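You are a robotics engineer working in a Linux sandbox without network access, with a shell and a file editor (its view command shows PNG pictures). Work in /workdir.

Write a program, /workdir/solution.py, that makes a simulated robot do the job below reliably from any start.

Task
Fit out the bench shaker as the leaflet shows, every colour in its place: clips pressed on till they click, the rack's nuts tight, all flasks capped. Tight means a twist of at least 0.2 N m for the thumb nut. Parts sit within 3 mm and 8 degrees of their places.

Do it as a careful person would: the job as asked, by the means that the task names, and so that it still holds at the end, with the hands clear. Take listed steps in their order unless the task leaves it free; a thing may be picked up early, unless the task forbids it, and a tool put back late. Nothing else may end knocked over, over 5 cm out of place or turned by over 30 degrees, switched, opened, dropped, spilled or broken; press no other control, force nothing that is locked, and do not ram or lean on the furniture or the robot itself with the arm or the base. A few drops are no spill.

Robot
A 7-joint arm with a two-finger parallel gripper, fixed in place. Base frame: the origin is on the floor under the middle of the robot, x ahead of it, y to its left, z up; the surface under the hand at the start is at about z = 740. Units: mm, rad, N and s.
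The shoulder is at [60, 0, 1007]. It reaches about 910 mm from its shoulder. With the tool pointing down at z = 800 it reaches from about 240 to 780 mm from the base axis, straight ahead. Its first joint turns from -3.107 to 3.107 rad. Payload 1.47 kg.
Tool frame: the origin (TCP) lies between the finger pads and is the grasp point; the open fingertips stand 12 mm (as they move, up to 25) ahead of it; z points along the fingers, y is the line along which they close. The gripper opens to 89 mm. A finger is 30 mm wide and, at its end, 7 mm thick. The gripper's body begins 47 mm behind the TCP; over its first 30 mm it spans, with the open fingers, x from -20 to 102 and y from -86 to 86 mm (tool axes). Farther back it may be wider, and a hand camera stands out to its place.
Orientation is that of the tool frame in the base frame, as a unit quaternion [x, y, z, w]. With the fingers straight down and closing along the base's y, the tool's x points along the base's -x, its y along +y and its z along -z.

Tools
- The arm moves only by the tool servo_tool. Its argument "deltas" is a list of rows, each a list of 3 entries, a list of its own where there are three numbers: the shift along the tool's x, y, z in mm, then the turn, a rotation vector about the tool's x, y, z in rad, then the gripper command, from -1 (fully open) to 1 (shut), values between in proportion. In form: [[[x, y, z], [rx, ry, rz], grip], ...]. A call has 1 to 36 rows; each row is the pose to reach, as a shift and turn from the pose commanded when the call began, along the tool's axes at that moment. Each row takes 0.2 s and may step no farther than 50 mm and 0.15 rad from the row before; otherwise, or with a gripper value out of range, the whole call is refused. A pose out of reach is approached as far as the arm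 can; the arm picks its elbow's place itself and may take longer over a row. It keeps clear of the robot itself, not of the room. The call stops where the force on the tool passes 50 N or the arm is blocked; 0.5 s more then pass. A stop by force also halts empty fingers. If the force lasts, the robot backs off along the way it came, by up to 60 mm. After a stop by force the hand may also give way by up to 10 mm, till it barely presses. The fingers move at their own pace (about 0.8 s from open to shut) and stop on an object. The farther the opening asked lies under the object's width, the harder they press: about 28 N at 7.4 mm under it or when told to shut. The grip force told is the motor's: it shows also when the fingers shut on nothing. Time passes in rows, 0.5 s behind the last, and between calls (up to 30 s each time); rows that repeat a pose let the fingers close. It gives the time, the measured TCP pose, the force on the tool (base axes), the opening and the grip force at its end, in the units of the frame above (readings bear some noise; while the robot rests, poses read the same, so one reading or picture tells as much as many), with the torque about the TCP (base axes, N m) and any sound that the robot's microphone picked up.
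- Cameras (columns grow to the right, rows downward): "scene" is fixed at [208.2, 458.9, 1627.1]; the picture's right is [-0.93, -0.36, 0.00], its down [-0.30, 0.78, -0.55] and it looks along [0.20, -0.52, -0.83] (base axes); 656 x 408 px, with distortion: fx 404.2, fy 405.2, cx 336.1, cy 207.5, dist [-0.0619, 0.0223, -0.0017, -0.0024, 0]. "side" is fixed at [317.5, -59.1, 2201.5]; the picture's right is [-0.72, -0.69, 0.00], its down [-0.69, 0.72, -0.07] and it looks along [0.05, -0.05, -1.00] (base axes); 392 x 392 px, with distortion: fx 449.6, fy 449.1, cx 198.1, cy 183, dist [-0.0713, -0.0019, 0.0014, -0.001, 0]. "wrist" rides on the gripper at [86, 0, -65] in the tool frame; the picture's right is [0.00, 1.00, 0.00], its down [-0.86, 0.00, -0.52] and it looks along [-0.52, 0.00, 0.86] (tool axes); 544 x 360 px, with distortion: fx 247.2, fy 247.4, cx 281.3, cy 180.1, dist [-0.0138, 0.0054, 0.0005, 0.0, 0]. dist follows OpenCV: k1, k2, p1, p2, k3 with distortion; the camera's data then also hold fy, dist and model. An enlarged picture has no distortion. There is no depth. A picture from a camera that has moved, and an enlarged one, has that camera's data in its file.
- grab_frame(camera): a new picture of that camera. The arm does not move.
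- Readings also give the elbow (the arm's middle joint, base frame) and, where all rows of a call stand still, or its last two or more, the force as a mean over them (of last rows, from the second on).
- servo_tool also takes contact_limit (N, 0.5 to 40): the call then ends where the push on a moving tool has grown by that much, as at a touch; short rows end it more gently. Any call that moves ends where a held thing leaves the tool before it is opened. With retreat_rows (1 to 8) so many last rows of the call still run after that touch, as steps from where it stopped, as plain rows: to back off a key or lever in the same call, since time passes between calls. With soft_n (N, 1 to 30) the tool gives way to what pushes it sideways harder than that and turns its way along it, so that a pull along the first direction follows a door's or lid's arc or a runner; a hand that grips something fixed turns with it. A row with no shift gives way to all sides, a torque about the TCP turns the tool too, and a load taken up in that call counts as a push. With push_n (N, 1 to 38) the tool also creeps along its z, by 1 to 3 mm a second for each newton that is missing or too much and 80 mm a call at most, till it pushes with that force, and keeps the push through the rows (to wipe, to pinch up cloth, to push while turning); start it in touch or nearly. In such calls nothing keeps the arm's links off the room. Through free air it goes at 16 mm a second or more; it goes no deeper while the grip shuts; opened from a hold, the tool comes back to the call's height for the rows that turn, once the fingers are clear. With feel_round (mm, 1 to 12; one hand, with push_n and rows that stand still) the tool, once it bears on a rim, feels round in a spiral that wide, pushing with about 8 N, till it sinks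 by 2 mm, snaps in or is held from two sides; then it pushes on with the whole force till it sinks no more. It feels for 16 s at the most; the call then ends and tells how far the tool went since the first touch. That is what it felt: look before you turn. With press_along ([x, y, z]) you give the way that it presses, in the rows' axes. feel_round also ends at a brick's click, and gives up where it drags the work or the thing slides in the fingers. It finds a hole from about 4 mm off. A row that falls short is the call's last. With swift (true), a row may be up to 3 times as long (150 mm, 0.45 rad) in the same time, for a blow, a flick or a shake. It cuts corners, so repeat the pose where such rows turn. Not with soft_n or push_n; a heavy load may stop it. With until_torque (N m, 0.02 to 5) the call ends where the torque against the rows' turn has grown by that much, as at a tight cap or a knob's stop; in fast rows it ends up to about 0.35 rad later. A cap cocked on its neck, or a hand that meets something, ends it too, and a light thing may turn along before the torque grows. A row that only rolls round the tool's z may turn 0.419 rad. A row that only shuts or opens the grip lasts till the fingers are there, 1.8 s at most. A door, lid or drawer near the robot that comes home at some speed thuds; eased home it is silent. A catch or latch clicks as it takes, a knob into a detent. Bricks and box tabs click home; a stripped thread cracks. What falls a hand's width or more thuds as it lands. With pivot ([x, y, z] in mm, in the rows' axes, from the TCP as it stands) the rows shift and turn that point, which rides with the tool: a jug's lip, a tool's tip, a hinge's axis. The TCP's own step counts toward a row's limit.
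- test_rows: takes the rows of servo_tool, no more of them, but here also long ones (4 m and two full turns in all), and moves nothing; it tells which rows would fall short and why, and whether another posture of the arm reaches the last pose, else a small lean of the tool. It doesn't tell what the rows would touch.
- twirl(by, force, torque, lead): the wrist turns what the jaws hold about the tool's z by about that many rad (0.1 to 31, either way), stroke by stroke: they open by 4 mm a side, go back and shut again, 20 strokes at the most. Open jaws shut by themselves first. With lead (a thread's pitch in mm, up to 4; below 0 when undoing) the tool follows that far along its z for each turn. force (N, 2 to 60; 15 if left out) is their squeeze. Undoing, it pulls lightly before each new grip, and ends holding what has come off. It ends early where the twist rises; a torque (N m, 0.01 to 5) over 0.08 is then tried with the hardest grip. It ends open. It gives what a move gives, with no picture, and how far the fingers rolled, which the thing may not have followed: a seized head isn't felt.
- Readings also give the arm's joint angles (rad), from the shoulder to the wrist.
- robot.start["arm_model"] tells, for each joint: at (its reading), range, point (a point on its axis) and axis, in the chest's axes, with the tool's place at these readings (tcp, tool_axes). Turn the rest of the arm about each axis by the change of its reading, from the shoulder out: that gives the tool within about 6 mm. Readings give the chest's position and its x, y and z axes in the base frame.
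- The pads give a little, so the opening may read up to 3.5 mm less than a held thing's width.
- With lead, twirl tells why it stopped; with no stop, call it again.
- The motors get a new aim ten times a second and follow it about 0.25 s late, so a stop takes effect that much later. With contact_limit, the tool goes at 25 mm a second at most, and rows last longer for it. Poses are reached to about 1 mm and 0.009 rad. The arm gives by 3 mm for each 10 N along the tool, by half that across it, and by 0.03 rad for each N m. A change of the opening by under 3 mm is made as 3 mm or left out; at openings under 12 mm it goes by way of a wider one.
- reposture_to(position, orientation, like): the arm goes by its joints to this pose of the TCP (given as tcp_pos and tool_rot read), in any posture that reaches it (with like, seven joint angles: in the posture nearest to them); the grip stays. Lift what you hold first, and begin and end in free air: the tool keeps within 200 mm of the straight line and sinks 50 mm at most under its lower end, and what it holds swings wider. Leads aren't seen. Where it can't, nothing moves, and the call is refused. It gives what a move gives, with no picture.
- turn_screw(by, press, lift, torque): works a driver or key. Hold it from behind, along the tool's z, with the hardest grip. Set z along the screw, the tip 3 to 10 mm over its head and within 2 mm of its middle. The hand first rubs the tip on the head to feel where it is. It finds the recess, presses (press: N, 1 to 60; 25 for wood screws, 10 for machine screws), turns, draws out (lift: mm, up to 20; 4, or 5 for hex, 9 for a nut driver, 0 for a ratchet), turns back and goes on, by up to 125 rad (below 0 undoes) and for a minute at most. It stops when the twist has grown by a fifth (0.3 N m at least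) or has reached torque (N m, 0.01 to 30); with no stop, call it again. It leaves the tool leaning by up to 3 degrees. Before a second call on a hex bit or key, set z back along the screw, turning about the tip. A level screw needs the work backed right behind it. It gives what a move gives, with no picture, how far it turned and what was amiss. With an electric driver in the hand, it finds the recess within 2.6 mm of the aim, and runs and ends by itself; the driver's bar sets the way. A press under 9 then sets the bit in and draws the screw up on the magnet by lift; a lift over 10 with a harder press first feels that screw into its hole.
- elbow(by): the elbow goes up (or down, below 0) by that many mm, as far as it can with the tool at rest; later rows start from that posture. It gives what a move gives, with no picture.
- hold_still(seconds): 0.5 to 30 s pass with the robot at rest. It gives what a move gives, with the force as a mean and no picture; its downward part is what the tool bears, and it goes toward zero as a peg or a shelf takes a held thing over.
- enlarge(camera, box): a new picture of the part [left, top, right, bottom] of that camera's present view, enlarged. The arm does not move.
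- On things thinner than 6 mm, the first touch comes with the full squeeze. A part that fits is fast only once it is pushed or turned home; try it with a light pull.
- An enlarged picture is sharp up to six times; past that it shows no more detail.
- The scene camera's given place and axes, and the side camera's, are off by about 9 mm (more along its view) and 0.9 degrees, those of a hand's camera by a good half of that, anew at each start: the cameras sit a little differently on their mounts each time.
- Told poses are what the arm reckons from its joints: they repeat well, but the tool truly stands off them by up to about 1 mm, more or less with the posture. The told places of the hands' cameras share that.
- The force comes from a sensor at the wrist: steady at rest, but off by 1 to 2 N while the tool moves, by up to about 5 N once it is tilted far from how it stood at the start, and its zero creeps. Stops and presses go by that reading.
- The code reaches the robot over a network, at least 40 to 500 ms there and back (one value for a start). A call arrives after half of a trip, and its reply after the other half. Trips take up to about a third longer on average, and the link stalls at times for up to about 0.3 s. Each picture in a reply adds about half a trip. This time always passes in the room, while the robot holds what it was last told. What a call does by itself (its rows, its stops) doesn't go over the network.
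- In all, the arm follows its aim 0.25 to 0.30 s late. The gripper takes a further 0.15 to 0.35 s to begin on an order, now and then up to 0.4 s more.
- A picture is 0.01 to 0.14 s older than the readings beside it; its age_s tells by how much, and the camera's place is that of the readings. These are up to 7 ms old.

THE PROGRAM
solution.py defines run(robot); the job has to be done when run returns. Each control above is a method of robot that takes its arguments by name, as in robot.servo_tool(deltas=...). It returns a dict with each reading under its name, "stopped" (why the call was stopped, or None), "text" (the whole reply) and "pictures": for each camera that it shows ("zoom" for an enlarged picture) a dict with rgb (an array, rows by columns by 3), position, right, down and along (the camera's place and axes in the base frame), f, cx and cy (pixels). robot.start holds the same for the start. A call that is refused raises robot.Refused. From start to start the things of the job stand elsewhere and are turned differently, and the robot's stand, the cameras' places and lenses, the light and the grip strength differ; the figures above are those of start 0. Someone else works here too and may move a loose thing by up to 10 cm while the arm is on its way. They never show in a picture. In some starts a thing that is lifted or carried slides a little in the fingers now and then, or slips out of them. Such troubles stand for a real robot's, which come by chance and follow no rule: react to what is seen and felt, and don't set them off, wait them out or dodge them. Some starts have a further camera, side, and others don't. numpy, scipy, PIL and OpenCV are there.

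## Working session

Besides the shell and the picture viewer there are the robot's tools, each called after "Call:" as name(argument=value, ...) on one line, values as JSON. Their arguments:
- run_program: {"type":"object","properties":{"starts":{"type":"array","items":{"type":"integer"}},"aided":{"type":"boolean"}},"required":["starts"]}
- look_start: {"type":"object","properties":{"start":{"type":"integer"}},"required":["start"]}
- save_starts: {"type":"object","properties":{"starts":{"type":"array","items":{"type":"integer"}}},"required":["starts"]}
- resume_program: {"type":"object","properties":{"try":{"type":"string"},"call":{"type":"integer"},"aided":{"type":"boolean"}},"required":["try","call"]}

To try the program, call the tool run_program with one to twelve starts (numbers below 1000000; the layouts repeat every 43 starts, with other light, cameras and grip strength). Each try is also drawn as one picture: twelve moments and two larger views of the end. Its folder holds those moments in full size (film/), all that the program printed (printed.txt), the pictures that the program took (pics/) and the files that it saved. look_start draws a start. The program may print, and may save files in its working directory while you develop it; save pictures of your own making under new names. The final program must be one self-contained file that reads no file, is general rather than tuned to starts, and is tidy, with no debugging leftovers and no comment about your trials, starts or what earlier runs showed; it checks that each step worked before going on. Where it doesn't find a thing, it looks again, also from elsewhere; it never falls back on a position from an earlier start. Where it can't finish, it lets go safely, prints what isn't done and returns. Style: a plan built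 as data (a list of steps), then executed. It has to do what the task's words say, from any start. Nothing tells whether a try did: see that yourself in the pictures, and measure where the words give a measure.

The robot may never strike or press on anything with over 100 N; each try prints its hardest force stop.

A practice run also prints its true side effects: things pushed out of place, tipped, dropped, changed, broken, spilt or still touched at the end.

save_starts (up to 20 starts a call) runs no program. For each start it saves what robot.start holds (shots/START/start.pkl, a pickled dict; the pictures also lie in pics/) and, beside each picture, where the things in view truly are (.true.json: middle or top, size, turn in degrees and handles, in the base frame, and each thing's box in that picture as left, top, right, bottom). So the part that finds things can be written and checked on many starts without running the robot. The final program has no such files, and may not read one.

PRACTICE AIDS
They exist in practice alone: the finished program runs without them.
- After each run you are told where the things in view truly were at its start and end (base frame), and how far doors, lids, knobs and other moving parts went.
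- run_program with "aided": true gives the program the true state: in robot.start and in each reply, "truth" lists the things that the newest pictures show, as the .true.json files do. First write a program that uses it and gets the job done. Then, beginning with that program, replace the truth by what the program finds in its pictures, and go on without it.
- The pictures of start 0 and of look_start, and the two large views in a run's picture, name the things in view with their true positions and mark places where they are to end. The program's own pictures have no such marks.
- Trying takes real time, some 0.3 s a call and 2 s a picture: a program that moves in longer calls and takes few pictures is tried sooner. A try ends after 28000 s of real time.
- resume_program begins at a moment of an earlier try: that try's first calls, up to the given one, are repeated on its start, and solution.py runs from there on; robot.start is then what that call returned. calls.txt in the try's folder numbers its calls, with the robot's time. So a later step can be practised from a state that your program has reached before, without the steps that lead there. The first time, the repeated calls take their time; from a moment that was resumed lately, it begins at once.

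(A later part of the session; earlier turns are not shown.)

Call:
run_program(starts=[15,30,42,34,5,6], aided=true)

```text
start 15: the program ran to its end; ended at 2322 s after 804 calls; force stops 0; side effects: none; picture: runs/017_start15/film.png
truly, at the start (base frame, mm): shaker tube rack middle [500.0, 187.0, 760.0], turned 0.0 degrees; white culture tube middle [556.0, 115.0, 794.0], turned -90.0 degrees; orange culture tube middle [388.0, 115.0, 794.0], turned -90.0 degrees; purple culture tube middle [612.0, 115.0, 794.0], turned -90.0 degrees; pink culture tube middle [500.0, 115.0, 794.0], turned -90.0 degrees; black culture tube middle [444.0, 115.0, 794.0], turned -90.0 degrees; red taped flask middle [587.0, -593.0, 784.0], turned -90.0 degrees; red slip cap middle [384.0, 43.0, 756.0], turned -90.0 degrees; yellow taped flask middle [377.0, -438.0, 784.0], turned -90.0 degrees; yellow slip cap middle [498.0, 43.0, 756.0], turned -90.0 degrees; green taped flask middle [587.0, -437.0, 784.0], turned -90.0 degrees; green slip cap middle [482.0, -516.0, 756.0], turned -90.0 degrees; blue taped flask middle [377.0, -594.0, 784.0], turned -90.0 degrees; blue slip cap middle [441.0, 43.0, 756.0], turned -90.0 degrees; thumb nut middle [562.0, 43.0, 765.0], turned -90.0 degrees; thumb nut middle [618.0, 43.0, 765.0], turned -90.0 degrees
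truly, at the end (base frame, mm): shaker tube rack middle [611.0, -200.0, 830.0], turned 90.0 degrees; white culture tube middle [612.0, -144.0, 869.0], turned -110.0 degrees; orange culture tube middle [612.0, -172.0, 869.0], turned -135.0 degrees; purple culture tube middle [612.0, -200.0, 869.0], turned -136.0 degrees; pink culture tube middle [612.0, -228.0, 869.0], turned -135.0 degrees; black culture tube middle [612.0, -256.0, 869.0], turned -136.0 degrees; red taped flask middle [518.0, -83.0, 862.0], turned -45.0 degrees; red slip cap middle [518.0, -83.0, 893.0], turned -120.0 degrees; yellow taped flask middle [517.0, -160.0, 862.0], turned -60.0 degrees; yellow slip cap middle [518.0, -161.0, 893.0], turned -105.0 degrees; green taped flask middle [518.0, -239.0, 862.0], turned -75.0 degrees; green slip cap middle [518.0, -239.0, 893.0], turned 0.0 degrees; blue taped flask middle [518.0, -317.0, 862.0], turned -59.0 degrees; blue slip cap middle [518.0, -317.0, 893.0], turned -121.0 degrees; thumb nut middle [612.0, -293.0, 840.0], turned -71.0 degrees; thumb nut middle [573.0, -274.0, 827.0], turned -13.0 degrees
mount the nut: the nut has slipped out of the fingers
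mount the nut: it is not to be found
mount the nut: it is not to be found
mount the nut: it is not to be found
mount the nut: it is not to be found
mount the nut: it is not to be found
mount the nut: it is not to be found
mount the nut: it is not to be found
mount the nut: it is not to be found
mount the nut: it is not to be found
mount the nut: it is not to be found
not done: mount the nut, tighten the nut

start 30: the program ran to its end; ended at 1784 s after 577 calls; force stops 0; side effects: none; picture: runs/017_start30/film.png
truly, at the start (base frame, mm): shaker tube rack middle [257.0, 592.0, 760.0], turned 45.0 degrees; white culture tube middle [347.0, 580.0, 794.0], turned -45.0 degrees; orange culture tube middle [228.0, 462.0, 794.0], turned -45.0 degrees; purple culture tube middle [387.0, 620.0, 794.0], turned -45.0 degrees; pink culture tube middle [308.0, 541.0, 794.0], turned -45.0 degrees; black culture tube middle [268.0, 501.0, 794.0], turned -45.0 degrees; red taped flask middle [882.0, 114.0, 784.0], turned -45.0 degrees; red slip cap middle [277.0, 408.0, 756.0], turned -45.0 degrees; yellow taped flask middle [624.0, 76.0, 784.0], turned -45.0 degrees; yellow slip cap middle [357.0, 489.0, 756.0], turned -45.0 degrees; green taped flask middle [772.0, 225.0, 784.0], turned -45.0 degrees; green slip cap middle [753.0, 95.0, 756.0], turned -45.0 degrees; blue taped flask middle [734.0, -34.0, 784.0], turned -45.0 degrees; blue slip cap middle [317.0, 448.0, 756.0], turned -45.0 degrees; thumb nut middle [402.0, 534.0, 765.0], turned -45.0 degrees; thumb nut middle [442.0, 573.0, 765.0], turned -45.0 degrees
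truly, at the end (base frame, mm): shaker tube rack middle [610.0, 397.0, 830.0], turned 135.0 degrees; white culture tube middle [570.0, 437.0, 869.0], turned -76.0 degrees; orange culture tube middle [591.0, 416.0, 869.0], turned -75.0 degrees; purple culture tube middle [610.0, 397.0, 869.0], turned -136.0 degrees; pink culture tube middle [630.0, 377.0, 869.0], turned -136.0 degrees; black culture tube middle [649.0, 358.0, 869.0], turned -30.0 degrees; red taped flask middle [461.0, 413.0, 862.0], turned 5.0 degrees; red slip cap middle [461.0, 414.0, 893.0], turned -60.0 degrees; yellow taped flask middle [516.0, 359.0, 862.0], turned -15.0 degrees; yellow slip cap middle [515.0, 359.0, 893.0], turned 0.0 degrees; green taped flask middle [571.0, 303.0, 862.0], turned -30.0 degrees; green slip cap middle [571.0, 304.0, 893.0], turned -75.0 degrees; blue taped flask middle [626.0, 248.0, 862.0], turned -31.0 degrees; blue slip cap middle [627.0, 248.0, 893.0], turned -120.0 degrees; thumb nut middle [544.0, 463.0, 840.0], turned -60.0 degrees; thumb nut middle [675.0, 331.0, 840.0], turned -13.0 degrees
mount the blue flask: the fingers have not got round the blue flask
the shaker is fitted out

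start 42: the program ran to its end; ended at 1832 s after 621 calls; force stops 0; side effects: none; picture: runs/017_start42/film.png
truly, at the start (base frame, mm): shaker tube rack middle [447.0, 382.0, 760.0], turned 2.0 degrees; white culture tube middle [506.0, 312.0, 794.0], turned -88.0 degrees; orange culture tube middle [338.0, 306.0, 794.0], turned -88.0 degrees; purple culture tube middle [561.0, 314.0, 794.0], turned -88.0 degrees; pink culture tube middle [450.0, 310.0, 794.0], turned -88.0 degrees; black culture tube middle [394.0, 308.0, 794.0], turned -88.0 degrees; red taped flask middle [553.0, -381.0, 784.0], turned -87.0 degrees; red slip cap middle [336.0, 234.0, 756.0], turned -88.0 degrees; yellow taped flask middle [336.0, -235.0, 784.0], turned -87.0 degrees; yellow slip cap middle [450.0, 238.0, 756.0], turned -88.0 degrees; green taped flask middle [546.0, -225.0, 784.0], turned -87.0 degrees; green slip cap middle [445.0, -308.0, 756.0], turned -87.0 degrees; blue taped flask middle [344.0, -391.0, 784.0], turned -87.0 degrees; blue slip cap middle [393.0, 236.0, 756.0], turned -88.0 degrees; thumb nut middle [514.0, 240.0, 765.0], turned -88.0 degrees; thumb nut middle [570.0, 242.0, 765.0], turned -88.0 degrees
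truly, at the end (base frame, mm): shaker tube rack middle [562.0, 0.0, 830.0], turned -90.0 degrees; white culture tube middle [562.0, 56.0, 869.0], turned -65.0 degrees; orange culture tube middle [563.0, 28.0, 869.0], turned -133.0 degrees; purple culture tube middle [563.0, -1.0, 869.0], turned -133.0 degrees; pink culture tube middle [562.0, -29.0, 869.0], turned -148.0 degrees; black culture tube middle [562.0, -57.0, 869.0], turned -133.0 degrees; red taped flask middle [468.0, 117.0, 862.0], turned -23.0 degrees; red slip cap middle [468.0, 117.0, 893.0], turned -134.0 degrees; yellow taped flask middle [469.0, 40.0, 862.0], turned -42.0 degrees; yellow slip cap middle [469.0, 39.0, 893.0], turned -89.0 degrees; green taped flask middle [468.0, -38.0, 862.0], turned -72.0 degrees; green slip cap middle [469.0, -39.0, 893.0], turned -57.0 degrees; blue taped flask middle [469.0, -117.0, 862.0], turned -43.0 degrees; blue slip cap middle [469.0, -117.0, 893.0], turned -57.0 degrees; thumb nut middle [562.0, 93.0, 840.0], turned -115.0 degrees; thumb nut middle [562.0, -93.0, 840.0], turned -131.0 degrees
mount the clip: the clip has slipped out of the fingers
mount the white tube: the white tube has slipped out of the fingers
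the shaker is fitted out

start 34: the program ran to its end; ended at 1734 s after 619 calls; force stops 0; side effects: none; picture: runs/017_start34/film.png
truly, at the start (base frame, mm): shaker tube rack middle [249.0, 520.0, 760.0], turned 49.0 degrees; white culture tube middle [341.0, 515.0, 794.0], turned -41.0 degrees; orange culture tube middle [230.0, 388.0, 794.0], turned -41.0 degrees; purple culture tube middle [377.0, 557.0, 794.0], turned -41.0 degrees; pink culture tube middle [304.0, 473.0, 794.0], turned -41.0 degrees; black culture tube middle [267.0, 431.0, 794.0], turned -41.0 degrees; red taped flask middle [882.0, 44.0, 784.0], turned -45.0 degrees; red slip cap middle [281.0, 338.0, 756.0], turned -41.0 degrees; yellow taped flask middle [624.0, 6.0, 784.0], turned -45.0 degrees; yellow slip cap middle [356.0, 424.0, 756.0], turned -41.0 degrees; green taped flask middle [772.0, 154.0, 784.0], turned -45.0 degrees; green slip cap middle [753.0, 25.0, 756.0], turned -45.0 degrees; blue taped flask middle [734.0, -105.0, 784.0], turned -45.0 degrees; blue slip cap middle [319.0, 381.0, 756.0], turned -41.0 degrees; thumb nut middle [399.0, 472.0, 765.0], turned -41.0 degrees; thumb nut middle [436.0, 514.0, 765.0], turned -41.0 degrees
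truly, at the end (base frame, mm): shaker tube rack middle [609.0, 327.0, 830.0], turned 135.0 degrees; white culture tube middle [571.0, 366.0, 869.0], turned -71.0 degrees; orange culture tube middle [590.0, 346.0, 869.0], turned -71.0 degrees; purple culture tube middle [610.0, 326.0, 869.0], turned -87.0 degrees; pink culture tube middle [629.0, 308.0, 869.0], turned -86.0 degrees; black culture tube middle [649.0, 287.0, 869.0], turned -87.0 degrees; red taped flask middle [460.0, 343.0, 862.0], turned 0.0 degrees; red slip cap middle [461.0, 343.0, 893.0], turned -56.0 degrees; yellow taped flask middle [515.0, 287.0, 862.0], turned -15.0 degrees; yellow slip cap middle [516.0, 288.0, 893.0], turned -71.0 degrees; green taped flask middle [571.0, 232.0, 862.0], turned -30.0 degrees; green slip cap middle [571.0, 233.0, 893.0], turned -30.0 degrees; blue taped flask middle [625.0, 177.0, 862.0], turned -15.0 degrees; blue slip cap middle [626.0, 177.0, 893.0], turned -57.0 degrees; thumb nut middle [675.0, 261.0, 840.0], turned -67.0 degrees; thumb nut middle [544.0, 392.0, 840.0], turned -60.0 degrees
mount the clip: the clip has slipped out of the fingers
mount the clip: the clip has slipped out of the fingers
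the shaker is fitted out

start 5: the program ran to its end; ended at 2246 s after 750 calls; force stops 0; side effects: none; picture: runs/017_start5/film.png
truly, at the start (base frame, mm): shaker tube rack middle [221.0, 622.0, 760.0], turned 47.0 degrees; white culture tube middle [311.0, 615.0, 794.0], turned -43.0 degrees; orange culture tube middle [198.0, 491.0, 794.0], turned -43.0 degrees; purple culture tube middle [349.0, 656.0, 794.0], turned -43.0 degrees; pink culture tube middle [274.0, 574.0, 794.0], turned -43.0 degrees; black culture tube middle [236.0, 532.0, 794.0], turned -43.0 degrees; red taped flask middle [850.0, 143.0, 784.0], turned -45.0 degrees; red slip cap middle [248.0, 440.0, 756.0], turned -43.0 degrees; yellow taped flask middle [591.0, 104.0, 784.0], turned -45.0 degrees; yellow slip cap middle [325.0, 524.0, 756.0], turned -43.0 degrees; green taped flask middle [739.0, 253.0, 784.0], turned -45.0 degrees; green slip cap middle [721.0, 124.0, 756.0], turned -45.0 degrees; blue taped flask middle [702.0, -6.0, 784.0], turned -45.0 degrees; blue slip cap middle [287.0, 482.0, 756.0], turned -43.0 degrees; thumb nut middle [369.0, 571.0, 765.0], turned -43.0 degrees; thumb nut middle [406.0, 612.0, 765.0], turned -43.0 degrees
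truly, at the end (base frame, mm): shaker tube rack middle [574.0, 431.0, 830.0], turned 135.0 degrees; white culture tube middle [535.0, 471.0, 869.0], turned -28.0 degrees; orange culture tube middle [555.0, 451.0, 869.0], turned -73.0 degrees; purple culture tube middle [349.0, 657.0, 794.0], turned -44.0 degrees; pink culture tube middle [594.0, 412.0, 869.0], turned -118.0 degrees; black culture tube middle [613.0, 392.0, 869.0], turned -43.0 degrees; red taped flask middle [426.0, 448.0, 862.0], turned 0.0 degrees; red slip cap middle [426.0, 448.0, 893.0], turned -57.0 degrees; yellow taped flask middle [481.0, 393.0, 862.0], turned -15.0 degrees; yellow slip cap middle [481.0, 394.0, 893.0], turned -118.0 degrees; green taped flask middle [535.0, 338.0, 862.0], turned -29.0 degrees; green slip cap middle [535.0, 338.0, 893.0], turned -30.0 degrees; blue taped flask middle [590.0, 283.0, 862.0], turned -15.0 degrees; blue slip cap middle [591.0, 283.0, 893.0], turned -118.0 degrees; thumb nut middle [509.0, 498.0, 840.0], turned -69.0 degrees; thumb nut middle [640.0, 367.0, 840.0], turned -109.0 degrees
mount the clip: the fingers have not got round the clip
mount the purple tube: it is not to be found
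mount the purple tube: it is not to be found
mount the purple tube: it is not to be found
mount the purple tube: it is not to be found
mount the purple tube: it is not to be found
mount the purple tube: it is not to be found
mount the purple tube: it is not to be found
mount the purple tube: it is not to be found
mount the purple tube: it is not to be found
mount the purple tube: it is not to be found
not done: mount the purple tube

start 6: the program ran to its end; ended at 1530 s after 557 calls; force stops 0; side effects: none; picture: runs/017_start6/film.png
truly, at the start (base frame, mm): shaker tube rack middle [216.0, 618.0, 760.0], turned 49.0 degrees; white culture tube middle [307.0, 612.0, 794.0], turned -41.0 degrees; orange culture tube middle [196.0, 486.0, 794.0], turned -41.0 degrees; purple culture tube middle [345.0, 654.0, 794.0], turned -41.0 degrees; pink culture tube middle [270.0, 570.0, 794.0], turned -41.0 degrees; black culture tube middle [233.0, 528.0, 794.0], turned -41.0 degrees; red taped flask middle [811.0, 116.0, 784.0], turned -46.0 degrees; red slip cap middle [248.0, 436.0, 756.0], turned -41.0 degrees; yellow taped flask middle [552.0, 84.0, 784.0], turned -46.0 degrees; yellow slip cap middle [323.0, 521.0, 756.0], turned -41.0 degrees; green taped flask middle [703.0, 229.0, 784.0], turned -46.0 degrees; green slip cap middle [681.0, 100.0, 756.0], turned -46.0 degrees; blue taped flask middle [660.0, -29.0, 784.0], turned -46.0 degrees; blue slip cap middle [285.0, 478.0, 756.0], turned -41.0 degrees; thumb nut middle [365.0, 569.0, 765.0], turned -41.0 degrees; thumb nut middle [403.0, 611.0, 765.0], turned -41.0 degrees
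truly, at the end (base frame, mm): shaker tube rack middle [575.0, 433.0, 830.0], turned 135.0 degrees; white culture tube middle [535.0, 472.0, 869.0], turned -72.0 degrees; orange culture tube middle [555.0, 452.0, 869.0], turned -72.0 degrees; purple culture tube middle [575.0, 432.0, 869.0], turned -147.0 degrees; pink culture tube middle [594.0, 413.0, 869.0], turned -147.0 degrees; black culture tube middle [614.0, 393.0, 869.0], turned -12.0 degrees; red taped flask middle [426.0, 449.0, 862.0], turned -2.0 degrees; red slip cap middle [426.0, 449.0, 893.0], turned 4.0 degrees; yellow taped flask middle [480.0, 394.0, 862.0], turned -17.0 degrees; yellow slip cap middle [481.0, 395.0, 893.0], turned -72.0 degrees; green taped flask middle [536.0, 339.0, 862.0], turned -32.0 degrees; green slip cap middle [536.0, 339.0, 893.0], turned -16.0 degrees; blue taped flask middle [591.0, 284.0, 862.0], turned -16.0 degrees; blue slip cap middle [591.0, 283.0, 893.0], turned -27.0 degrees; thumb nut middle [509.0, 498.0, 840.0], turned -61.0 degrees; thumb nut middle [640.0, 367.0, 840.0], turned -96.0 degrees
the shaker is fitted out
```

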